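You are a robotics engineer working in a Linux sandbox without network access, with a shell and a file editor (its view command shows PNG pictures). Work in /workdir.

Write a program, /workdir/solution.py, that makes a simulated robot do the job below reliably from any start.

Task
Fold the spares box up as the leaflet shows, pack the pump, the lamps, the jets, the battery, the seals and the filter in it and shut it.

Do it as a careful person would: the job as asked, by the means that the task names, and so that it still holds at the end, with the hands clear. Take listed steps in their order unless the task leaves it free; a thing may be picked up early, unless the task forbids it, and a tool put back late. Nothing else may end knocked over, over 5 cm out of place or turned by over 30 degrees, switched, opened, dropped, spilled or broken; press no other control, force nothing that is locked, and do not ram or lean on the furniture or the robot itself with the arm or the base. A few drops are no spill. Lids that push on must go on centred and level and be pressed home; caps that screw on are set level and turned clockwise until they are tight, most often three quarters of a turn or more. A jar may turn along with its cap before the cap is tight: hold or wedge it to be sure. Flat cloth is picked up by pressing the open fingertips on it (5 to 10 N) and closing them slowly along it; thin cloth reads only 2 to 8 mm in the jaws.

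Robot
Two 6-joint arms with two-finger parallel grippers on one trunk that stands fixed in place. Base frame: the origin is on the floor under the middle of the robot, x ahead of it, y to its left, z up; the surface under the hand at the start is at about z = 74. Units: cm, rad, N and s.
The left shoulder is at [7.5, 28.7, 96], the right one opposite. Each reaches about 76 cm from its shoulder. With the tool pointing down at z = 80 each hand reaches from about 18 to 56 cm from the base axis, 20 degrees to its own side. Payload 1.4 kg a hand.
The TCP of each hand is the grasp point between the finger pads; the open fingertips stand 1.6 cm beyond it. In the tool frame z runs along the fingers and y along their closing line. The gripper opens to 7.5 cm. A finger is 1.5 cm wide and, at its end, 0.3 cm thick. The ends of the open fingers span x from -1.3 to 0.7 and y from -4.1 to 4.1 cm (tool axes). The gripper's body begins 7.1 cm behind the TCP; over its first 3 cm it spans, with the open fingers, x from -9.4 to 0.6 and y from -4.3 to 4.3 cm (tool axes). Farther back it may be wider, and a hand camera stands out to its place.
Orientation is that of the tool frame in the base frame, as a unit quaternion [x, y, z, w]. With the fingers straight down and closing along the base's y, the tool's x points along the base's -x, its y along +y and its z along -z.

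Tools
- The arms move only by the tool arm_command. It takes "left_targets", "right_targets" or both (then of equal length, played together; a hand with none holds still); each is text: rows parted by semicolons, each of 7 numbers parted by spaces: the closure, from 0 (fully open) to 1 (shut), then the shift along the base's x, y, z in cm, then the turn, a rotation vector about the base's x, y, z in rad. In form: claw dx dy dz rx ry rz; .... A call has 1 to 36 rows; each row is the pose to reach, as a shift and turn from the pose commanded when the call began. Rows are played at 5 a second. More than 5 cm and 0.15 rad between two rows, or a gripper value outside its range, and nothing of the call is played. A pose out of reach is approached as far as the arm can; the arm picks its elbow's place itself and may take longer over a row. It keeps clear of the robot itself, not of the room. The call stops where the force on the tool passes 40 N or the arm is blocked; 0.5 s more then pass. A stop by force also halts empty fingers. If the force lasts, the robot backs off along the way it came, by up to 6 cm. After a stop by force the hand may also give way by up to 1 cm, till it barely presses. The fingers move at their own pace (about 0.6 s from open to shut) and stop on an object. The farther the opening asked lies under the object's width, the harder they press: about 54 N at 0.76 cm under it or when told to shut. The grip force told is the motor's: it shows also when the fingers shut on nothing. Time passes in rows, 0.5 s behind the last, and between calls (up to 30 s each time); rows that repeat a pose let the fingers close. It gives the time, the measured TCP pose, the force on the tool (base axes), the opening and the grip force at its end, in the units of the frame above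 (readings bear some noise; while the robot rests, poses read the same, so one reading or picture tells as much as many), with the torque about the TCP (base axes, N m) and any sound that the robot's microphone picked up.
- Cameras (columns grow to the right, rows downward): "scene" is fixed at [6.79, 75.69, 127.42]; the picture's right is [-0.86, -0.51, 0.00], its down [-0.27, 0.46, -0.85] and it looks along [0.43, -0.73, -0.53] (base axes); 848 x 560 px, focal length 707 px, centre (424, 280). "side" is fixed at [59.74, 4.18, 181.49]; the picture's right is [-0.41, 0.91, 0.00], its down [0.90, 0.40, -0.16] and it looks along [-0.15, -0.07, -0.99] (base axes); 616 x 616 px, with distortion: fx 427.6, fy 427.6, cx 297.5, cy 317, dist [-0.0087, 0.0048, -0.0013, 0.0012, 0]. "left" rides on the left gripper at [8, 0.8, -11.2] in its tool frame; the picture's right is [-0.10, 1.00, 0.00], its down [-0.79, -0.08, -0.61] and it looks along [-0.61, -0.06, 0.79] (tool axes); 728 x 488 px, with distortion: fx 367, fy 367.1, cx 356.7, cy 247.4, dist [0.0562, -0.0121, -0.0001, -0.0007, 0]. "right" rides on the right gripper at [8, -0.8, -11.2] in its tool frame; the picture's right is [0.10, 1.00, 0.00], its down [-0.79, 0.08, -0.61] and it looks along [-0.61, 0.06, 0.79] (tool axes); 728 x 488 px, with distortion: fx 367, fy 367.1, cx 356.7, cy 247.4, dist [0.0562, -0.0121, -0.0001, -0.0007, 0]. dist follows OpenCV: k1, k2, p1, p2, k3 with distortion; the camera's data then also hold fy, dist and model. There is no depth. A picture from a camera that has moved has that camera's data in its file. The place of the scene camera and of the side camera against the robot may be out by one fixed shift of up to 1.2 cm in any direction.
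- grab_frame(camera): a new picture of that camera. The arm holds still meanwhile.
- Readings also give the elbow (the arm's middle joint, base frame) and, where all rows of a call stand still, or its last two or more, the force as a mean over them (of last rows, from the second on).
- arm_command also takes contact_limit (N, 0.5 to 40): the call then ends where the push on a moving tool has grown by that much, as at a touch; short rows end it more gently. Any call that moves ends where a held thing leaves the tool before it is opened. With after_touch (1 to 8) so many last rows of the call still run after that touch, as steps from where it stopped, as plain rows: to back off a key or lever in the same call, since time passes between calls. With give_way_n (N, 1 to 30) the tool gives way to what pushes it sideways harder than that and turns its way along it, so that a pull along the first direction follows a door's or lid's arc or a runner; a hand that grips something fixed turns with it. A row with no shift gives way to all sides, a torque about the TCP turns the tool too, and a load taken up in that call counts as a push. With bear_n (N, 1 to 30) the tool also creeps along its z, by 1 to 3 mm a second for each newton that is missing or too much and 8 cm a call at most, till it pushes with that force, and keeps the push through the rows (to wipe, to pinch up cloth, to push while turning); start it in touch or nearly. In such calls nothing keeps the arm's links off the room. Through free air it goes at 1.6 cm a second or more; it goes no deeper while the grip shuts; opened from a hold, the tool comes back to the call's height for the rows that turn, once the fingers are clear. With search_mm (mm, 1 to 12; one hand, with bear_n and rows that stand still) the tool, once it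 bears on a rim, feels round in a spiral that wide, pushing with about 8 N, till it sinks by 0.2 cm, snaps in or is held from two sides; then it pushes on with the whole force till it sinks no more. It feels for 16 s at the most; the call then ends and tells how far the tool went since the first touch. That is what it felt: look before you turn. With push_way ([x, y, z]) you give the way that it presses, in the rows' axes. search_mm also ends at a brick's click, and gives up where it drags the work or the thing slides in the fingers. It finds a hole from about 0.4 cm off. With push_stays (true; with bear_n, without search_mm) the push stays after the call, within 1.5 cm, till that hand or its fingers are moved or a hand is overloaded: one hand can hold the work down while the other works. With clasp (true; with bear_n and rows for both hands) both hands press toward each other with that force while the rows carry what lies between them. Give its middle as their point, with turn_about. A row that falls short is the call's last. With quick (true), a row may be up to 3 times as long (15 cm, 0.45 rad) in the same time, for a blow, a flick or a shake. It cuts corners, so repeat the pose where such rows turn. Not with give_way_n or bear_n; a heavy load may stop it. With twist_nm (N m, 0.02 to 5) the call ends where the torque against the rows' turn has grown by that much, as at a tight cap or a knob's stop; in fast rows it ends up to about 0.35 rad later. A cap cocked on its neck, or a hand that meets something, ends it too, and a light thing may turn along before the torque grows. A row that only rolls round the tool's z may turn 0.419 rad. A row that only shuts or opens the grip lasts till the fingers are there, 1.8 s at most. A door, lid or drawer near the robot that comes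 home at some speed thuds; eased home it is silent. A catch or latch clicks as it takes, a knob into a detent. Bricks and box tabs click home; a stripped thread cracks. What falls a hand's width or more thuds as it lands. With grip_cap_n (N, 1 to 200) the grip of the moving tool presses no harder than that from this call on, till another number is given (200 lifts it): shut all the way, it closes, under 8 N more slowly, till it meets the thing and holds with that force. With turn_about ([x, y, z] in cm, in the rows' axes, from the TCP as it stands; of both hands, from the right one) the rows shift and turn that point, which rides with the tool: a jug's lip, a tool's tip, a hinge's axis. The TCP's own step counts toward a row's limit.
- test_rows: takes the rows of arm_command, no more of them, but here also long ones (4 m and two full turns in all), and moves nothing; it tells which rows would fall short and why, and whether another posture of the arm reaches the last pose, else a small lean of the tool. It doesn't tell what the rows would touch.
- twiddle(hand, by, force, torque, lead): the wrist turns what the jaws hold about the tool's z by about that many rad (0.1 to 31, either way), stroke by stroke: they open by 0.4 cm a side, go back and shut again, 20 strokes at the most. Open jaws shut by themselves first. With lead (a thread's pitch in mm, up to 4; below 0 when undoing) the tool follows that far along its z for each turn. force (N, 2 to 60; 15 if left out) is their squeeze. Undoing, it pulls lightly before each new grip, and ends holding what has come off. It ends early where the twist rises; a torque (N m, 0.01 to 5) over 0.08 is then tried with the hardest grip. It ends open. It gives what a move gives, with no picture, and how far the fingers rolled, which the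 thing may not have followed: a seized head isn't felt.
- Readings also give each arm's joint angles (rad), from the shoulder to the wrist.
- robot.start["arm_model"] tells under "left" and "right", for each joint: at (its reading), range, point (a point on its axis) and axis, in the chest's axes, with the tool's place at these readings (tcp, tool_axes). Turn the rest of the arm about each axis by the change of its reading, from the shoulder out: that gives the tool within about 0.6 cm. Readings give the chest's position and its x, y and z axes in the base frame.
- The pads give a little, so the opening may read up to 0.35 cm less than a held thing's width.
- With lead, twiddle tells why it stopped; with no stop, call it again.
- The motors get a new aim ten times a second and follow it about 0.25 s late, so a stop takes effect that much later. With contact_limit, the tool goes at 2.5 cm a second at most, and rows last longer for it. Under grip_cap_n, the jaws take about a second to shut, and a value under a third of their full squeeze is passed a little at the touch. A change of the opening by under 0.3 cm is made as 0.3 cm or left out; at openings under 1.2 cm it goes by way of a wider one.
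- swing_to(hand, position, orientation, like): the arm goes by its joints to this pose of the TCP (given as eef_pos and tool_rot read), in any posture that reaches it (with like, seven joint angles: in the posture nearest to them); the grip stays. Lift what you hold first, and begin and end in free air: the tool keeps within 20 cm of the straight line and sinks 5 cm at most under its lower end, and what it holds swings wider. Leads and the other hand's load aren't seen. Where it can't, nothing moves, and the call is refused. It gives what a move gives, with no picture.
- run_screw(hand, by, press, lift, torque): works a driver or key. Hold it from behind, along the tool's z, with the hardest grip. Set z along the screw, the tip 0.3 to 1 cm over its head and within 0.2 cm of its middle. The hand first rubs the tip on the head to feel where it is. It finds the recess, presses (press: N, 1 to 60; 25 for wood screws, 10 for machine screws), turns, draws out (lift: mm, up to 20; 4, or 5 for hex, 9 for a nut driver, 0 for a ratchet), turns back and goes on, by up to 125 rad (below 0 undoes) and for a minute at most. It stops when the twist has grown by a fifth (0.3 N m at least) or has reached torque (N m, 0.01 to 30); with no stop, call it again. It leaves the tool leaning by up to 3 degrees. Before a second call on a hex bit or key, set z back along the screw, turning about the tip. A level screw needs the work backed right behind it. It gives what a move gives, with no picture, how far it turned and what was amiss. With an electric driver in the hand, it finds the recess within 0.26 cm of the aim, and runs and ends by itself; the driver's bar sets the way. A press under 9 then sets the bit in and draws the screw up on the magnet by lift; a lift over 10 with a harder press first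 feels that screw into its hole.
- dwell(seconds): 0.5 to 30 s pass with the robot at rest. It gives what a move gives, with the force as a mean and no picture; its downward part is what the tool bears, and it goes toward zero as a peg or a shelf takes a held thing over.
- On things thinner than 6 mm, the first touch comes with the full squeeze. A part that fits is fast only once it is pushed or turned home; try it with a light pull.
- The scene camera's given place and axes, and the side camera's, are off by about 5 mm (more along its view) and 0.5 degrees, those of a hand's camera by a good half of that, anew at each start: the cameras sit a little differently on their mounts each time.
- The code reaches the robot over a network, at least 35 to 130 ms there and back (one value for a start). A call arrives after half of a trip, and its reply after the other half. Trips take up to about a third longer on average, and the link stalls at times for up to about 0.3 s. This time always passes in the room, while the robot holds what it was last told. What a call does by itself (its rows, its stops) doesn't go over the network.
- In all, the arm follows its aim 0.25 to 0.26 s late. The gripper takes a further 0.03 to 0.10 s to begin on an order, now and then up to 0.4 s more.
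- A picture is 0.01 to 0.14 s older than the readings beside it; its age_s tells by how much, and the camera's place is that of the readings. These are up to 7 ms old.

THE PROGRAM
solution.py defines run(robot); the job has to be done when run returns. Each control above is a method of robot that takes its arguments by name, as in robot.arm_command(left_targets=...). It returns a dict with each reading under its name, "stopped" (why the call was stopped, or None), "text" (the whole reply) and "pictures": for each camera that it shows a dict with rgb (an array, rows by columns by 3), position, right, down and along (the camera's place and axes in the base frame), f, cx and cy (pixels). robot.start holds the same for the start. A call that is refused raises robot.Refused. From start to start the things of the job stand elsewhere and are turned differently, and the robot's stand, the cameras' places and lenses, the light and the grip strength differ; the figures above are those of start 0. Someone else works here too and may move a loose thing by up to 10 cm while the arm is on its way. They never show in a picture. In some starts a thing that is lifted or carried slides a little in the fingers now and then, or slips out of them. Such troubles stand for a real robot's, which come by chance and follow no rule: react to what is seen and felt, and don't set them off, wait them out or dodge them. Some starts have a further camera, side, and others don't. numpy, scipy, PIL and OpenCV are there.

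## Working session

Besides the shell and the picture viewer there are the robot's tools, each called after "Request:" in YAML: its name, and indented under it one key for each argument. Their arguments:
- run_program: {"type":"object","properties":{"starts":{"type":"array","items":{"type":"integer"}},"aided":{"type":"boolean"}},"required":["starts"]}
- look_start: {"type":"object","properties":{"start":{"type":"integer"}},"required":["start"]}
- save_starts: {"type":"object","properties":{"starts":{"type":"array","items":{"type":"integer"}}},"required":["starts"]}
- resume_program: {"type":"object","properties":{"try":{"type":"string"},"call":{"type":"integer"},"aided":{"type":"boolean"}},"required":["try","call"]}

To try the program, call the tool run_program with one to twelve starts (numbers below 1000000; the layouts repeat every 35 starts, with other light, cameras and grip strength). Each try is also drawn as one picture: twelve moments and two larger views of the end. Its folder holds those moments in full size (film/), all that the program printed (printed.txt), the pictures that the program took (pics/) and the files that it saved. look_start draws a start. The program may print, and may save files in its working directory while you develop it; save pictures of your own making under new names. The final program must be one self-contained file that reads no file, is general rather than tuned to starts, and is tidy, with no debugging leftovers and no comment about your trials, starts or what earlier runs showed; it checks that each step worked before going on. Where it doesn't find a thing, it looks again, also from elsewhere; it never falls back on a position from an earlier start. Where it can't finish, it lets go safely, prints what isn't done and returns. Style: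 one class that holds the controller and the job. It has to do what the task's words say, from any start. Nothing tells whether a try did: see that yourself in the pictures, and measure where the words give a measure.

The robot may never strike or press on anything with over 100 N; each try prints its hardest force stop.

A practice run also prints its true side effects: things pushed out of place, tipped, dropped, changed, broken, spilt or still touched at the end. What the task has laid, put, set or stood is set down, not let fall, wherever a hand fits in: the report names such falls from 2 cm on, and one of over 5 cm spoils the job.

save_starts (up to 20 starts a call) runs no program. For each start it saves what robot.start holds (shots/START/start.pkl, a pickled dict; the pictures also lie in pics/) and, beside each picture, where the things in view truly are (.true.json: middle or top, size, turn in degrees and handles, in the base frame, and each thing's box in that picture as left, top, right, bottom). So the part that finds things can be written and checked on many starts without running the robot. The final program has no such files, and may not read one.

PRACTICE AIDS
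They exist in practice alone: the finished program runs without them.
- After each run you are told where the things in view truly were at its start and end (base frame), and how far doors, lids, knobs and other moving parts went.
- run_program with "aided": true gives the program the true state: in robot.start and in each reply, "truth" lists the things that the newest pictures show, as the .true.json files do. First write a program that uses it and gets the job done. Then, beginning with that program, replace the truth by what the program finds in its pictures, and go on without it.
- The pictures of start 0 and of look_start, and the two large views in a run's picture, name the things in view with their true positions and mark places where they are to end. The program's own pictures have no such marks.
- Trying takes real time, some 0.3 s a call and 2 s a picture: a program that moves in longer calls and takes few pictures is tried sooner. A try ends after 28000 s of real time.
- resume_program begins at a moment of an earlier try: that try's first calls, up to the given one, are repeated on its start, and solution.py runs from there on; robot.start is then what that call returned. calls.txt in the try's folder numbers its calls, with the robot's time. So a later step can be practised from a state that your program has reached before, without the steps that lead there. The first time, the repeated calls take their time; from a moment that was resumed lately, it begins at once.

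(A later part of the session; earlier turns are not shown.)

Request:
run_program:
  starts: [8,11,13,15,21,26,31,34]
  aided: true

```text
start 8: the program ran to its end; ended at 1323 s after 820 calls; force stops 8, the hardest at 58 N; side effects: none; picture: runs/098_start8/film.png
truly, at the start (base frame, cm): spares box middle [45.0, -8.5, 74.1], turned 45.0 degrees; pump middle [35.8, 27.3, 75.0], turned -117.0 degrees; spares box inside top [44.9, -8.4, 74.3], turned 45.0 degrees; lamps middle [57.7, 23.5, 74.8], turned 148.0 degrees; jets middle [55.0, 43.0, 74.9], turned 149.0 degrees; battery middle [36.5, -42.8, 75.0], turned 2.0 degrees; seals middle [36.7, -34.8, 74.8], turned -116.0 degrees; filter middle [51.2, -32.6, 75.0], turned 167.0 degrees; spares box left side middle [35.9, -17.6, 74.1], turned to 0.0 degrees (shut 90.0, open 0.0); spares box left front ear middle [43.6, -25.2, 74.1], turned to -0.0 degrees (shut 90.0, open 0.0); spares box left back ear middle [28.3, -10.0, 74.1], turned to 0.0 degrees (shut 90.0, open 0.0); spares box front wall middle [52.7, -16.2, 74.1], turned to -0.0 degrees (shut 90.0, open 0.0); spares box wall top middle [54.8, -18.3, 74.1], turned to -0.0 degrees (shut 90.0, open 0.0); spares box inner wall middle [56.9, -20.4, 74.1], turned to -0.0 degrees (shut 90.0, open 0.0); spares box back wall middle [37.3, -0.9, 74.1], turned to -0.0 degrees (shut 90.0, open 0.0); spares box left lid wing middle [21.5, -1.7, 74.1], turned to 0.0 degrees (shut 90.0, open 0.0)
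truly, at the end (base frame, cm): spares box middle [40.1, 0.6, 74.1], turned -2.0 degrees; pump middle [34.5, 5.0, 75.3], turned 88.0 degrees; spares box inside top [40.1, 0.8, 74.3], turned -2.0 degrees; lamps middle [40.3, 4.6, 75.1], turned 88.0 degrees; jets middle [45.8, 3.6, 75.2], turned 87.0 degrees; battery middle [34.4, -2.8, 75.3], turned 88.0 degrees; filter middle [46.0, -4.3, 75.3], turned -93.0 degrees; spares box wall top middle [39.8, -7.2, 79.5], turned to 84.0 degrees (shut 90.0, open 0.0); spares box left front ear middle [32.5, -6.9, 76.9], turned to 89.6 degrees (shut 90.0, open 0.0); spares box lid flap middle [39.8, -6.4, 78.6], turned to 90.7 degrees (shut 90.0, open 0.0); spares box front wall middle [39.8, -7.6, 76.8], turned to 89.5 degrees (shut 90.0, open 0.0); spares box left back ear middle [33.1, 8.8, 76.9], turned to 89.4 degrees (shut 90.0, open 0.0); spares box inner wall middle [39.8, -6.8, 76.9], turned to 95.2 degrees (shut 90.0, open 0.0); spares box back wall middle [40.4, 8.9, 76.8], turned to 87.2 degrees (shut 90.0, open 0.0); spares box right front ear middle [47.0, -7.5, 76.8], turned to 89.6 degrees (shut 90.0, open 0.0); spares box left lid wing middle [30.3, 1.3, 78.1], turned to 87.8 degrees (shut 90.0, open 0.0)
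truly, parts that move: spares box left side turns from 90 (shut) to 0 (open) degrees: 0 at the start, 0 to 142.9 on the way, 88.9 at the end; spares box left front ear turns from 90 (shut) to 0 (open) degrees: -0 at the start, -14.3 to 152.3 on the way, 89.6 at the end; spares box left back ear turns from 90 (shut) to 0 (open) degrees: 0 at the start, -14.5 to 153 on the way, 89.4 at the end; spares box front wall turns from 90 (shut) to 0 (open) degrees: -0 at the start, -0 to 90.6 on the way, 89.5 at the end; spares box wall top turns from 90 (shut) to 0 (open) degrees: -0 at the start, -0.1 to 98.6 on the way, 84 at the end; spares box inner wall turns from 90 (shut) to 0 (open) degrees: -0 at the start, -0.2 to 110 on the way, 95.2 at the end; spares box back wall turns from 90 (shut) to 0 (open) degrees: -0 at the start, -1.6 to 90.5 on the way, 87.2 at the end; spares box left lid wing turns from 90 (shut) to 0 (open) degrees: 0 at the start, 0 to 147.8 on the way, 87.8 at the end

start 11: the program ran to its end; ended at 1191 s after 725 calls; force stops 2, the hardest at 40 N; side effects: none; picture: runs/098_start11/film.png
truly, at the start (base frame, cm): spares box middle [29.1, -7.5, 74.1], turned 7.0 degrees; pump middle [45.1, 24.3, 75.0], turned -166.0 degrees; spares box inside top [29.1, -7.3, 74.3], turned 7.0 degrees; lamps middle [22.7, 38.8, 74.8], turned 55.0 degrees; jets middle [58.3, 34.9, 74.9], turned 174.0 degrees; battery middle [51.0, -43.9, 75.0], turned 166.0 degrees; seals middle [43.0, -37.2, 74.8], turned 58.0 degrees; filter middle [36.9, -30.6, 75.0], turned 169.0 degrees; spares box front wall middle [30.4, -18.3, 74.1], turned to -0.0 degrees (shut 90.0, open 0.0); spares box wall top middle [30.7, -21.2, 74.1],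 turned to -0.0 degrees (shut 90.0, open 0.0); spares box inner wall middle [31.1, -24.1, 74.1], turned to -0.0 degrees (shut 90.0, open 0.0); spares box right front ear middle [43.1, -16.7, 74.1], turned to -0.0 degrees (shut 90.0, open 0.0); spares box left front ear middle [17.7, -19.6, 74.1], turned to -0.0 degrees (shut 90.0, open 0.0); spares box right side middle [41.9, -6.0, 74.1], turned to 0.0 degrees (shut 90.0, open 0.0); spares box left side middle [16.4, -9.0, 74.1], turned to 0.0 degrees (shut 90.0, open 0.0); spares box back wall middle [27.9, 3.3, 74.1], turned to -0.0 degrees (shut 90.0, open 0.0)
truly, at the end (base frame, cm): spares box middle [38.6, 0.1, 74.1], turned -5.0 degrees; pump middle [33.5, 4.6, 75.3], turned 89.0 degrees; spares box inside top [38.7, 0.3, 74.3], turned -5.0 degrees; lamps middle [39.1, 3.7, 75.1], turned -95.0 degrees; jets middle [44.6, 3.7, 75.2], turned 87.0 degrees; filter middle [44.1, -4.2, 75.3], turned -95.0 degrees; spares box wall top middle [38.0, -7.7, 79.5], turned to 88.0 degrees (shut 90.0, open 0.0); spares box left back ear middle [32.1, 8.5, 76.8], turned to 89.5 degrees (shut 90.0, open 0.0); spares box left front ear middle [30.8, -7.1, 76.8], turned to 89.6 degrees (shut 90.0, open 0.0); spares box front wall middle [38.0, -8.1, 76.8], turned to 89.5 degrees (shut 90.0, open 0.0); spares box inner wall middle [38.1, -7.3, 76.9], turned to 91.3 degrees (shut 90.0, open 0.0); spares box back wall middle [39.3, 8.3, 76.8], turned to 87.7 degrees (shut 90.0, open 0.0); spares box lid flap middle [38.1, -6.9, 76.6], turned to 85.0 degrees (shut 90.0, open 0.0); spares box right back ear middle [46.4, 7.4, 76.8], turned to 89.5 degrees (shut 90.0, open 0.0); spares box left lid wing middle [28.9, 1.3, 77.1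], turned to 88.1 degrees (shut 90.0, open 0.0); spares box lid middle [38.7, 0.8, 79.1], turned to 94.7 degrees (shut 90.0, open 0.0)
truly, parts that move: spares box front wall turns from 90 (shut) to 0 (open) degrees: -0 at the start, -0 to 90.4 on the way, 89.5 at the end; spares box wall top turns from 90 (shut) to 0 (open) degrees: -0 at the start, -0.1 to 97.3 on the way, 88 at the end; spares box inner wall turns from 90 (shut) to 0 (open) degrees: -0 at the start, -0.2 to 109.5 on the way, 91.3 at the end; spares box right front ear turns from 90 (shut) to 0 (open) degrees: -0 at the start, -27.8 to 148.8 on the way, 89.6 at the end; spares box left front ear turns from 90 (shut) to 0 (open) degrees: -0 at the start, -19.9 to 152 on the way, 89.6 at the end; spares box right side turns from 90 (shut) to 0 (open) degrees: 0 at the start, 0 to 148.1 on the way, 90.5 at the end; spares box left side turns from 90 (shut) to 0 (open) degrees: 0 at the start, 0 to 144.8 on the way, 89.8 at the end; spares box back wall turns from 90 (shut) to 0 (open) degrees: -0 at the start, -1.9 to 90.5 on the way, 87.7 at the end

start 13: the program ran to its end; ended at 1301 s after 808 calls; force stops 0; side effects: none; picture: runs/098_start13/film.png
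truly, at the start (base frame, cm): spares box middle [42.3, 7.0, 74.1], turned 169.0 degrees; pump middle [40.3, 34.5, 75.0], turned -91.0 degrees; spares box inside top [42.3, 6.8, 74.3], turned 169.0 degrees; lamps middle [45.3, 53.0, 74.8], turned 16.0 degrees; jets middle [64.5, 32.0, 74.9], turned 118.0 degrees; battery middle [68.8, -25.7, 75.0], turned 88.0 degrees; seals middle [49.5, -30.5, 74.8], turned -8.0 degrees; filter middle [33.7, -35.0, 75.0], turned 140.0 degrees; spares box right lid wing middle [26.7, -11.8, 74.1], turned to 0.0 degrees (shut 90.0, open 0.0); spares box lid middle [38.3, -13.7, 74.1], turned to 0.0 degrees (shut 90.0, open 0.0); spares box right back ear middle [27.7, -1.1, 74.1], turned to 0.0 degrees (shut 90.0, open 0.0); spares box back wall middle [40.2, -3.6, 74.1], turned to -0.0 degrees (shut 90.0, open 0.0); spares box lid flap middle [36.4, -23.4, 74.1], turned to 0.0 degrees (shut 90.0, open 0.0); spares box left lid wing middle [49.7, -16.3, 74.1], turned to 0.0 degrees (shut 90.0, open 0.0); spares box right side middle [29.7, 9.5, 74.1], turned to -0.0 degrees (shut 90.0, open 0.0); spares box left back ear middle [52.8, -6.0, 74.1], turned to 0.0 degrees (shut 90.0, open 0.0)
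truly, at the end (base frame, cm): spares box middle [41.0, 0.6, 74.1], turned -174.0 degrees; pump middle [35.3, 3.6, 75.3], turned -84.0 degrees; spares box inside top [41.1, 0.4, 74.3], turned -174.0 degrees; lamps middle [41.0, 4.3, 75.1], turned -83.0 degrees; jets middle [46.5, 4.8, 75.2], turned -83.0 degrees; battery middle [36.2, -3.2, 75.3], turned 96.0 degrees; seals middle [41.9, -3.5, 75.1], turned -85.0 degrees; filter middle [47.8, -3.3, 75.3], turned -84.0 degrees; spares box lid flap middle [43.5, -22.6, 89.9], turned to 58.7 degrees (shut 90.0, open 0.0); spares box right lid wing middle [33.1, -17.2, 84.4], turned to 89.5 degrees (shut 90.0, open 0.0); spares box lid middle [42.9, -17.3, 82.7], turned to 0.2 degrees (shut 90.0, open 0.0); spares box left lid wing middle [52.4, -15.2, 84.4], turned to 90.5 degrees (shut 90.0, open 0.0); spares box wall top middle [40.2, 8.4, 79.5], turned to 85.5 degrees (shut 90.0, open 0.0); spares box right back ear middle [34.7, -8.0, 76.8], turned to 90.2 degrees (shut 90.0, open 0.0); spares box back wall middle [42.1, -9.5, 75.9], turned to 41.0 degrees (shut 90.0, open 0.0); spares box front wall middle [40.2, 8.7, 76.8], turned to 89.5 degrees (shut 90.0, open 0.0)
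truly, parts that move: spares box right lid wing turns from 90 (shut) to 0 (open) degrees: 0 at the start, 0 to 152 on the way, 89.5 at the end; spares box lid turns from 90 (shut) to 0 (open) degrees: 0 at the start, -0.8 to 12.6 on the way, 0.2 at the end; spares box right back ear turns from 90 (shut) to 0 (open) degrees: 0 at the start, -21.5 to 152.7 on the way, 90.2 at the end; spares box back wall turns from 90 (shut) to 0 (open) degrees: -0 at the start, -3.2 to 90.5 on the way, 41 at the end; spares box lid flap turns from 90 (shut) to 0 (open) degrees: 0 at the start, -0.1 to 102.9 on the way, 58.7 at the end; spares box left lid wing turns from 90 (shut) to 0 (open) degrees: 0 at the start, 0 to 153.1 on the way, 90.5 at the end; spares box right side turns from 90 (shut) to 0 (open) degrees: -0 at the start, -0 to 145.4 on the way, 90 at the end; spares box left back ear turns from 90 (shut) to 0 (open) degrees: 0 at the start, -27.8 to 149.5 on the way, 87.4 at the end
Once more, since a back ear doesn't stay in.
Once more, since the jets isn't to be seen.
^^^^
  File "solution.py", line 1121, in search
    raise Unfinished(f"the {name} isn't to be seen")
<run_path>.Unfinished: the jets isn't to be seen

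start 15: the program ran to its end; ended at 1143 s after 687 calls; force stops 3, the hardest at 41 N; side effects: none; picture: runs/098_start15/film.png
truly, at the start (base frame, cm): spares box middle [36.3, -16.5, 74.1], turned -2.0 degrees; pump middle [34.2, 37.2, 75.0], turned -132.0 degrees; spares box inside top [36.3, -16.4, 74.3], turned -2.0 degrees; lamps middle [24.3, 40.3, 74.8], turned 9.0 degrees; jets middle [31.0, 23.4, 74.9], turned 63.0 degrees; battery middle [23.9, -46.6, 75.0], turned -16.0 degrees; seals middle [22.5, -38.4, 74.8], turned -88.0 degrees; filter middle [39.3, -45.5, 75.0], turned -149.0 degrees; spares box front wall middle [35.8, -27.3, 74.1], turned to -0.0 degrees (shut 90.0, open 0.0); spares box wall top middle [35.7, -30.3, 74.1], turned to -0.0 degrees (shut 90.0, open 0.0); spares box left front ear middle [23.0, -26.7, 74.1], turned to -0.0 degrees (shut 90.0, open 0.0); spares box inner wall middle [35.6, -33.3, 74.1], turned to -0.0 degrees (shut 90.0, open 0.0); spares box left side middle [23.5, -16.0, 74.1], turned to 0.0 degrees (shut 90.0, open 0.0); spares box right front ear middle [48.6, -27.8, 74.1], turned to -0.0 degrees (shut 90.0, open 0.0); spares box right side middle [49.1, -17.1, 74.1], turned to 0.0 degrees (shut 90.0, open 0.0); spares box back wall middle [36.7, -5.7, 74.1], turned to -0.0 degrees (shut 90.0, open 0.0)
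truly, at the end (base frame, cm): spares box middle [41.6, -0.2, 74.1], turned -4.0 degrees; pump middle [36.7, 4.3, 75.3], turned 87.0 degrees; spares box inside top [41.6, 0.0, 74.3], turned -4.0 degrees; lamps middle [42.4, 3.9, 75.1], turned -94.0 degrees; jets middle [47.9, 3.4, 75.2], turned -93.0 degrees; battery middle [23.9, -46.6, 75.0], turned -16.0 degrees; seals middle [30.9, -50.5, 74.8], turned -132.0 degrees; filter middle [39.3, -45.5, 75.0], turned -149.0 degrees; spares box wall top middle [41.1, -8.0, 79.5], turned to 84.5 degrees (shut 90.0, open 0.0); spares box inner wall middle [41.1, -7.7, 76.9], turned to 94.7 degrees (shut 90.0, open 0.0); spares box front wall middle [41.1, -8.4, 76.8], turned to 89.5 degrees (shut 90.0, open 0.0); spares box left front ear middle [33.9, -7.6, 76.8], turned to 89.6 degrees (shut 90.0, open 0.0); spares box lid flap middle [43.0, 23.1, 89.9], turned to 58.8 degrees (shut 90.0, open 0.0); spares box right front ear middle [48.3, -8.5, 76.8], turned to 89.6 degrees (shut 90.0, open 0.0); spares box left side middle [31.4, 0.4, 76.8], turned to 89.6 degrees (shut 90.0, open 0.0); spares box left lid wing middle [32.8, 17.2, 84.4], turned to 87.9 degrees (shut 90.0, open 0.0)
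truly, parts that move: spares box front wall turns from 90 (shut) to 0 (open) degrees: -0 at the start, -0 to 90.5 on the way, 89.5 at the end; spares box wall top turns from 90 (shut) to 0 (open) degrees: -0 at the start, -0 to 97.7 on the way, 84.5 at the end; spares box left front ear turns from 90 (shut) to 0 (open) degrees: -0 at the start, -14.3 to 153 on the way, 89.6 at the end; spares box inner wall turns from 90 (shut) to 0 (open) degrees: -0 at the start, -0 to 110.2 on the way, 94.7 at the end; spares box left side turns from 90 (shut) to 0 (open) degrees: 0 at the start, 0 to 142.9 on the way, 89.6 at the end; spares box right front ear turns from 90 (shut) to 0 (open) degrees: -0 at the start, -25.9 to 152.9 on the way, 89.6 at the end; spares box right side turns from 90 (shut) to 0 (open) degrees: 0 at the start, 0 to 147 on the way, 90.5 at the end; spares box back wall turns from 90 (shut) to 0 (open) degrees: -0 at the start, -1.4 to 90.5 on the way, 40.9 at the end
Once more, since there is no way to take the battery.
on.py", line 1774, in close_in
    raise Unfinished(f"there is no way to take the {name}")
<run_path>.Unfinished: there is no way to take the battery

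start 21: the program ran to its end; ended at 85 s after 67 calls; force stops 0; side effects: none; picture: runs/098_start21/film.png
truly, at the start (base frame, cm): spares box middle [50.1, 5.8, 74.1], turned 32.0 degrees; pump middle [56.8, 52.5, 75.0], turned 44.0 degrees; spares box inside top [50.0, 5.9, 74.3], turned 32.0 degrees; lamps middle [46.1, 55.1, 74.8], turned -157.0 degrees; jets middle [64.9, 43.3, 74.9], turned -146.0 degrees; battery middle [74.1, -18.4, 75.0], turned -34.0 degrees; seals middle [50.3, -24.4, 74.8], turned -28.0 degrees; filter middle [71.6, 4.3, 75.0], turned -101.0 degrees; spares box lid flap middle [33.5, 31.9, 74.1], turned to 0.0 degrees (shut 90.0, open 0.0); spares box lid middle [38.8, 23.6, 74.1], turned to -0.0 degrees (shut 90.0, open 0.0); spares box left front ear middle [45.1, -10.2, 74.1], turned to -0.0 degrees (shut 90.0, open 0.0); spares box right lid wing middle [48.5, 30.2, 74.1], turned to 0.0 degrees (shut 90.0, open 0.0); spares box left lid wing middle [28.7, 17.6, 74.1], turned to 0.0 degrees (shut 90.0, open 0.0)
truly, at the end (base frame, cm): spares box middle [50.1, 5.8, 74.1], turned 32.0 degrees; pump middle [56.8, 52.5, 75.0], turned 44.0 degrees; spares box inside top [50.0, 5.9, 74.3], turned 32.0 degrees; lamps middle [46.1, 55.1, 74.8], turned -157.0 degrees; jets middle [64.9, 43.3, 74.9], turned -146.0 degrees; battery middle [74.1, -18.4, 75.0], turned -34.0 degrees; seals middle [46.8, -32.8, 74.8], turned -4.0 degrees; filter middle [71.6, 4.3, 75.0], turned -101.0 degrees; spares box left front ear middle [45.1, -10.2, 74.1], turned to -0.0 degrees (shut 90.0, open 0.0); spares box left side middle [39.3, -1.1, 74.1], turned to 0.0 degrees (shut 90.0, open 0.0); spares box front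 wall middle [55.9, -3.4, 74.1], turned to -0.0 degrees (shut 90.0, open 0.0); spares box left back ear middle [33.6, 8.0, 74.1], turned to 0.0 degrees (shut 90.0, open 0.0); spares box wall top middle [57.5, -5.9, 74.1], turned to -0.0 degrees (shut 90.0, open 0.0); spares box lid flap middle [33.5, 31.9, 74.1], turned to 0.0 degrees (shut 90.0, open 0.0); spares box inner wall middle [59.1, -8.4, 74.1], turned to -0.0 degrees (shut 90.0, open 0.0); spares box lid middle [38.8, 23.6, 74.1], turned to -0.0 degrees (shut 90.0, open 0.0)
truly, parts that move: spares box lid flap turns from 90 (shut) to 0 (open) degrees: 0 at the start, 0 to 0 on the way, 0 at the end; spares box lid turns from 90 (shut) to 0 (open) degrees: -0 at the start, -0 to -0 on the way, -0 at the end; spares box left front ear turns from 90 (shut) to 0 (open) degrees: -0 at the start, -0 to -0 on the way, -0 at the end; spares box right lid wing turns from 90 (shut) to 0 (open) degrees: 0 at the start, 0 to 0 on the way, 0 at the end; spares box left lid wing turns from 90 (shut) to 0 (open) degrees: 0 at the start, 0 to 0 on the way, 0 at the end; spares box back wall turns from 90 (shut) to 0 (open) degrees: -0 at the start, -0 to -0 on the way, -0 at the end; spares box left back ear turns from 90 (shut) to 0 (open) degrees: 0 at the start, 0 to 0 on the way, 0 at the end; spares box right back ear turns from 90 (shut) to 0 (open) degrees: 0 at the start, 0 to 0 on the way, 0 at the end
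Once more, since there is no way to take the filter.
ion.py", line 1774, in close_in
    raise Unfinished(f"there is no way to take the {name}")
<run_path>.Unfinished: there is no way to take the filter

start 26: the program ran to its end; ended at 1198 s after 732 calls; force stops 1, the hardest at 40 N; side effects: none; picture: runs/098_start26/film.png
truly, at the start (base frame, cm): spares box middle [48.6, 8.1, 74.1], turned 19.0 degrees; pump middle [35.2, 44.8, 75.0], turned -179.0 degrees; spares box inside top [48.6, 8.2, 74.3], turned 19.0 degrees; lamps middle [49.9, 57.3, 74.8], turned -158.0 degrees; jets middle [64.3, 27.3, 74.9], turned -107.0 degrees; battery middle [62.1, -19.9, 75.0], turned 135.0 degrees; seals middle [41.1, -30.2, 74.8], turned -55.0 degrees; filter middle [67.6, -28.0, 75.0], turned -3.0 degrees; spares box lid flap middle [38.3, 37.3, 74.1], turned to 0.0 degrees (shut 90.0, open 0.0); spares box left lid wing middle [30.4, 24.4, 74.1], turned to 0.0 degrees (shut 90.0, open 0.0); spares box lid middle [41.6, 28.0, 74.1], turned to -0.0 degrees (shut 90.0, open 0.0); spares box right lid wing middle [52.5, 32.2, 74.1], turned to 0.0 degrees (shut 90.0, open 0.0); spares box left back ear middle [33.0, 13.9, 74.1], turned to 0.0 degrees (shut 90.0, open 0.0); spares box back wall middle [45.0, 18.3, 74.1], turned to -0.0 degrees (shut 90.0, open 0.0)
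truly, at the end (base frame, cm): spares box middle [41.1, -0.8, 74.1], turned -4.0 degrees; spares box inside top [41.1, -0.6, 74.3], turned -4.0 degrees; lamps middle [41.5, 3.2, 75.1], turned 86.0 degrees; jets middle [47.0, 2.5, 75.2], turned 86.0 degrees; battery middle [35.2, -3.7, 75.3], turned -94.0 degrees; seals middle [41.1, -4.7, 75.1], turned 86.0 degrees; filter middle [46.5, -5.0, 75.3], turned 86.0 degrees; spares box left back ear middle [34.4, 7.6, 76.8], turned to 89.5 degrees (shut 90.0, open 0.0); spares box wall top middle [40.5, -8.6, 79.5], turned to 85.8 degrees (shut 90.0, open 0.0); spares box left front ear middle [33.3, -8.1, 76.8], turned to 89.6 degrees (shut 90.0, open 0.0); spares box front wall middle [40.4, -9.0, 76.8], turned to 89.5 degrees (shut 90.0, open 0.0); spares box back wall middle [41.7, 7.4, 76.8], turned to 87.7 degrees (shut 90.0, open 0.0); spares box inner wall middle [40.5, -8.2, 76.9], turned to 93.4 degrees (shut 90.0, open 0.0); spares box lid flap middle [40.5, -7.8, 76.7], turned to 85.6 degrees (shut 90.0, open 0.0); spares box right front ear middle [47.6, -9.2, 76.8], turned to 89.6 degrees (shut 90.0, open 0.0); spares box left lid wing middle [31.4, 0.4, 77.1], turned to 88.0 degrees (shut 90.0, open 0.0)
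truly, parts that move: spares box lid flap turns from 90 (shut) to 0 (open) degrees: 0 at the start, -0.1 to 110.2 on the way, 85.6 at the end; spares box left lid wing turns from 90 (shut) to 0 (open) degrees: 0 at the start, 0 to 149.1 on the way, 88 at the end; spares box lid turns from 90 (shut) to 0 (open) degrees: -0 at the start, -0.5 to 94.1 on the way, 94.1 at the end; spares box right lid wing turns from 90 (shut) to 0 (open) degrees: 0 at the start, 0 to 149.6 on the way, 88.2 at the end; spares box left back ear turns from 90 (shut) to 0 (open) degrees: 0 at the start, -16.3 to 152.4 on the way, 89.5 at the end; spares box back wall turns from 90 (shut) to 0 (open) degrees: -0 at the start, -1.3 to 90.5 on the way, 87.7 at the end; spares box left front ear turns from 90 (shut) to 0 (open) degrees: -0 at the start, -16 to 152.1 on the way, 89.6 at the end; spares box left side turns from 90 (shut) to 0 (open) degrees: 0 at the start, 0 to 143.4 on the way, 89.6 at the end

start 31: the program ran to its end; ended at 135 s after 106 calls; force stops 0; side effects: none; picture: runs/098_start31/film.png
truly, at the start (base frame, cm): spares box middle [39.7, 6.5, 74.1], turned 141.0 degrees; pump middle [52.3, 29.0, 75.0], turned -146.0 degrees; spares box inside top [39.6, 6.4, 74.3], turned 141.0 degrees; lamps middle [41.6, 43.7, 74.8], turned 157.0 degrees; jets middle [54.7, 41.8, 74.9], turned -54.0 degrees; battery middle [55.6, -22.6, 75.0], turned -107.0 degrees; seals middle [46.8, -28.7, 74.8], turned 80.0 degrees; filter middle [52.6, -32.7, 75.0], turned 90.0 degrees; spares box right front ear middle [36.5, 22.9, 74.1], turned to -0.0 degrees (shut 90.0, open 0.0); spares box back wall middle [33.0, -1.9, 74.1], turned to -0.0 degrees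 (shut 90.0, open 0.0); spares box lid middle [26.5, -9.9, 74.1], turned to -0.0 degrees (shut 90.0, open 0.0); spares box right side middle [29.7, 14.6, 74.1], turned to 0.0 degrees (shut 90.0, open 0.0); spares box left lid wing middle [35.4, -17.5, 74.1], turned to 0.0 degrees (shut 90.0, open 0.0); spares box left back ear middle [43.0, -9.9, 74.1], turned to 0.0 degrees (shut 90.0, open 0.0); spares box front wall middle [46.5, 15.0, 74.1], turned to -0.0 degrees (shut 90.0, open 0.0); spares box wall top middle [48.4, 17.3, 74.1], turned to -0.0 degrees (shut 90.0, open 0.0)
truly, at the end (base frame, cm): spares box middle [39.7, 6.5, 74.1], turned 141.0 degrees; pump middle [45.9, 37.2, 75.0], turned -170.0 degrees; spares box inside top [39.6, 6.4, 74.3], turned 141.0 degrees; lamps middle [41.6, 43.7, 74.8], turned 157.0 degrees; jets middle [54.7, 41.8, 74.9], turned -54.0 degrees; battery middle [48.4, -40.4, 75.0], turned 165.0 degrees; seals middle [40.2, -42.1, 74.8], turned 158.0 degrees; filter middle [46.7, -47.8, 75.0], turned 154.0 degrees; spares box right side middle [29.7, 14.6, 74.1], turned to 0.0 degrees (shut 90.0, open 0.0); spares box front wall middle [46.5, 15.0, 74.1], turned to -0.0 degrees (shut 90.0, open 0.0); spares box back wall middle [33.0, -1.9, 74.1], turned to -0.0 degrees (shut 90.0, open 0.0); spares box wall top middle [48.4, 17.3, 74.1], turned to -0.0 degrees (shut 90.0, open 0.0); spares box right front ear middle [36.5, 22.9, 74.1], turned to -0.0 degrees (shut 90.0, open 0.0); spares box right back ear middle [23.0, 6.2, 74.1], turned to 0.0 degrees (shut 90.0, open 0.0); spares box left side middle [49.7, -1.5, 74.1], turned to -0.0 degrees (shut 90.0, open 0.0); spares box inner wall middle [50.2, 19.6, 74.1], turned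 to -0.0 degrees (shut 90.0, open 0.0)
truly, parts that move: spares box right front ear turns from 90 (shut) to 0 (open) degrees: -0 at the start, -0 to -0 on the way, -0 at the end; spares box back wall turns from 90 (shut) to 0 (open) degrees: -0 at the start, -0 to -0 on the way, -0 at the end; spares box lid turns from 90 (shut) to 0 (open) degrees: -0 at the start, -0 to -0 on the way, -0 at the end; spares box right side turns from 90 (shut) to 0 (open) degrees: 0 at the start, 0 to 0 on the way, 0 at the end; spares box left lid wing turns from 90 (shut) to 0 (open) degrees: 0 at the start, 0 to 0 on the way, 0 at the end; spares box left back ear turns from 90 (shut) to 0 (open) degrees: 0 at the start, 0 to 0 on the way, 0 at the end; spares box front wall turns from 90 (shut) to 0 (open) degrees: -0 at the start, -0 to -0 on the way, -0 at the end; spares box wall top turns from 90 (shut) to 0 (open) degrees: -0 at the start, -0 to -0 on the way, -0 at the end
Once more, since the left hand can't reach the end of the blank.
grips
    raise Unfinished(f"the {hand} hand can't reach the end of the blank")
<run_path>.Unfinished: the left hand can't reach the end of the blank

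start 34: the program ran to its end; ended at 1082 s after 658 calls; force stops 0; side effects: none; picture: runs/098_start34/film.png
truly, at the start (base frame, cm): spares box middle [50.7, -5.3, 74.1], turned -14.0 degrees; pump middle [47.6, 39.8, 75.0], turned -130.0 degrees; spares box inside top [50.7, -5.1, 74.3], turned -14.0 degrees; lamps middle [69.2, 28.6, 74.8], turned -28.0 degrees; jets middle [56.1, 33.4, 74.9], turned -54.0 degrees; battery middle [51.4, -35.1, 75.0], turned -166.0 degrees; seals middle [42.3, -33.8, 74.8], turned 157.0 degrees; filter middle [62.0, -31.9, 75.0], turned -47.0 degrees; spares box left front ear middle [35.6, -12.5, 74.1], turned to -0.0 degrees (shut 90.0, open 0.0); spares box left side middle [38.3, -2.1, 74.1], turned to 0.0 degrees (shut 90.0, open 0.0); spares box front wall middle [48.0, -15.8, 74.1], turned to -0.0 degrees (shut 90.0, open 0.0); spares box wall top middle [47.3, -18.7, 74.1], turned to -0.0 degrees (shut 90.0, open 0.0); spares box inner wall middle [46.6, -21.5, 74.1], turned to -0.0 degrees (shut 90.0, open 0.0); spares box left back ear middle [40.9, 8.3, 74.1], turned to 0.0 degrees (shut 90.0, open 0.0); spares box back wall middle [53.4, 5.2, 74.1], turned to -0.0 degrees (shut 90.0, open 0.0); spares box right front ear middle [60.5, -18.8, 74.1], turned to -0.0 degrees (shut 90.0, open 0.0)
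truly, at the end (base frame, cm): spares box middle [40.6, -0.9, 74.1], turned -4.0 degrees; pump middle [35.9, 4.0, 75.3], turned 85.0 degrees; spares box inside top [40.6, -0.7, 74.3], turned -4.0 degrees; lamps middle [41.4, 3.1, 75.1], turned -94.0 degrees; jets middle [46.9, 3.0, 75.2], turned -95.0 degrees; battery middle [35.0, -3.3, 75.3], turned -95.0 degrees; seals middle [40.5, -4.8, 75.1], turned -95.0 degrees; filter middle [45.8, -5.0, 75.3], turned 84.0 degrees; spares box wall top middle [40.1, -8.7, 79.5], turned to 87.0 degrees (shut 90.0, open 0.0); spares box left front ear middle [32.8, -8.2, 76.8], turned to 89.6 degrees (shut 90.0, open 0.0); spares box front wall middle [40.0, -9.0, 76.8], turned to 89.5 degrees (shut 90.0, open 0.0); spares box left back ear middle [34.0, 7.5, 76.8], turned to 89.5 degrees (shut 90.0, open 0.0); spares box inner wall middle [40.1, -8.3, 76.9], turned to 92.2 degrees (shut 90.0, open 0.0); spares box lid flap middle [40.1, -7.9, 76.6], turned to 85.0 degrees (shut 90.0, open 0.0); spares box back wall middle [41.2, 7.4, 76.8], turned to 87.7 degrees (shut 90.0, open 0.0); spares box right front ear middle [47.3, -9.2, 76.8], turned to 89.6 degrees (shut 90.0, open 0.0)
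truly, parts that move: spares box left front ear turns from 90 (shut) to 0 (open) degrees: -0 at the start, -17.6 to 152.2 on the way, 89.6 at the end; spares box left side turns from 90 (shut) to 0 (open) degrees: 0 at the start, 0 to 144 on the way, 89.8 at the end; spares box front wall turns from 90 (shut) to 0 (open) degrees: -0 at the start, -0 to 90.5 on the way, 89.5 at the end; spares box wall top turns from 90 (shut) to 0 (open) degrees: -0 at the start, -0.3 to 97.4 on the way, 87 at the end; spares box inner wall turns from 90 (shut) to 0 (open) degrees: -0 at the start, -0.5 to 103.5 on the way, 92.2 at the end; spares box left back ear turns from 90 (shut) to 0 (open) degrees: 0 at the start, -17.9 to 152 on the way, 89.5 at the end; spares box back wall turns from 90 (shut) to 0 (open) degrees: -0 at the start, -3.3 to 90.5 on the way, 87.7 at the end; spares box right front ear turns from 90 (shut) to 0 (open) degrees: -0 at the start, -21.1 to 152.4 on the way, 89.6 at the end
```

```bash
cd /workdir; python3 tools/sum.py
```

```text
# 098_start11 | 0@0: T 16.9 -64. 59.6 m1 box 29.97 -7.67 6.69 | 1@48: pu>T fi>T | 2@73: p SL SL p p p b b | 3@172: | 4@199: p p p [STOP] b b | 5@252: | 6@268: t R (k, k) | 7@316: | 8@334: | 9@344: p p [blk] p p b b | 10@412: p [STOP] p p b cy b | 11@488: p cy p L | 12@546: U | 13@560: pu | 14@576: la>T la | 15@601: je je s? | 16@636: ba | 17@651: se | 18@666: fi | 19@681: | 20@687: D U | 21@724:
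# 098_start13 | 0@0: T 26.9 -64.4 59.6 m-1 box 41.43 -6.77 11.12 | 1@48: pu>T se>T fi>T | 2@90: p SL SL p p b | 3@167: | 4@184: p p p p b | 5@243: cy | 6@272: t R (k, k) | 7@320: 
    ! withdraw: a back ear doesn't stay in
 | 8@387: | 9@397: p p p b cy | 10@457: p cy p p p p b | 11@537: p p L | 12@587: U | 13@601: pu | 14@618: la | 15@635: je>T je | 16@668: ba>T ba | 17@703: se | 18@719: fi | 19@738: s? 
    ! withdraw: the jets isn't to be seen
 s? 
   <run_path>.Unfinished: the jets isn't to be seen
# 098_start15 | 0@0: T 15.7 -68.8 54.4 m1 box  34.14 -16.48 -2.75 | 1@48: pu>T je>T se>T | 2@84: p SL SL p p p p b b | 3@201: | 4@220: p [STOP] p p [STOP] b b | 5@280: | 6@300: t R (k, k) [reach] | 7@349: cy [reach] | 8@380: | 9@390: p p p [STOP] p b | 10@455: p p p p b cy | 11@528: p cy p L | 12@595: U | 13@611: pu | 14@632: la>T la | 15@665: je | 16@683: 
    ! withdraw: there is no way to take the battery
 =>T 
   <run_path>.Unfinished: there is no way to take the battery
# 098_start21 | 0@0: T 32.9 -48. 71.2 m1 box 50.27 6.16 32.78 | 1@48: se>T 
    ! withdraw: there is no way to take the filter
 =>T 
   <run_path>.Unfinished: there is no way to take the filter
# 098_start26 | 0@0: T 32.9 -52.4 70.4 m1 box 48.72 8.62 19.86 | 1@48: pu>T je>T ba>T | 2@91: p SL p p [STOP] [reach] b b | 3@172: | 4@188: p cy p p b cy b | 5@267: | 6@283: t R (k, k) | 7@332: cy | 8@358: | 9@368: p p p b | 10@412: p cy p p b cy | 11@487: p cy p L | 12@548: U | 13@562: pu pu | 14@593: la | 15@610: je | 16@628: ba | 17@644: se | 18@658: fi>T fi | 19@688: | 20@694: D U | 21@731:
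# 098_start31 | 0@0: T 22.5 -68.4 54.  m-1 box 39.46 -6.05 39.79 | 1@48: pu>T ba>T se>T fi>T | 2@102: p SL 
    ! withdraw: the left hand can't reach the end of the blank
 p SL 
   <run_path>.Unfinished: the left hand can't reach the end of the blank
# 098_start34 | 0@0: T 32.1 -35.2 65.6 m1 box 50.25 -4.97 -13.99 | 1@48: la>T je>T | 2@72: p SL p p p b | 3@145: | 4@162: p cy p p b cy | 5@230: | 6@249: t R (k, k) | 7@300: cy | 8@326: | 9@336: p p p b | 10@383: p p p b cy | 11@444: p cy p L | 12@508: U | 13@522: pu | 14@539: la | 15@554: je | 16@570: ba | 17@587: se | 18@602: fi | 19@617: | 20@623: D U | 21@657:
# 098_start8 | 0@0: T 21.3 -65.2 59.2 m1 box 44.12 -9.42 43.23 | 1@48: pu>T la>T fi>T | 2@90: p SL [blk] [STOP] [STOP] p p p p b b | 3@197: cy | 4@224: p [STOP] p [STOP] p [STOP] p b cy b | 5@308: | 6@326: t R (k, k) | 7@377: cy | 8@405: | 9@415: p p p p p cy b | 10@497: p p [STOP] [STOP] p p p [STOP] p b cy | 11@589: p cy p L | 12@649: U | 13@663: pu | 14@681: la | 15@700: je | 16@717: ba | 17@737: se | 18@753: fi | 19@772: | 20@778: D U | 21@819:
```

```bash
cd /workdir && ls runs | tail -20 && wc -l src/*.py
```

```text
094_start4
094_start8
095_start12
096_start0
096_start11
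096_start13
096_start20
096_start22
096_start3
096_start4
096_start8
097_start8
098_start11
098_start13
098_start15
098_start21
098_start26
098_start31
098_start34
098_start8
   298 src/a_head.py
   307 src/b_arm.py
   389 src/c_see.py
   127 src/d_things.py
   574 src/e_fold.py
   172 src/f_pack.py
    54 src/g_job.py
   158 src/z_dev.py
  2079 total
```

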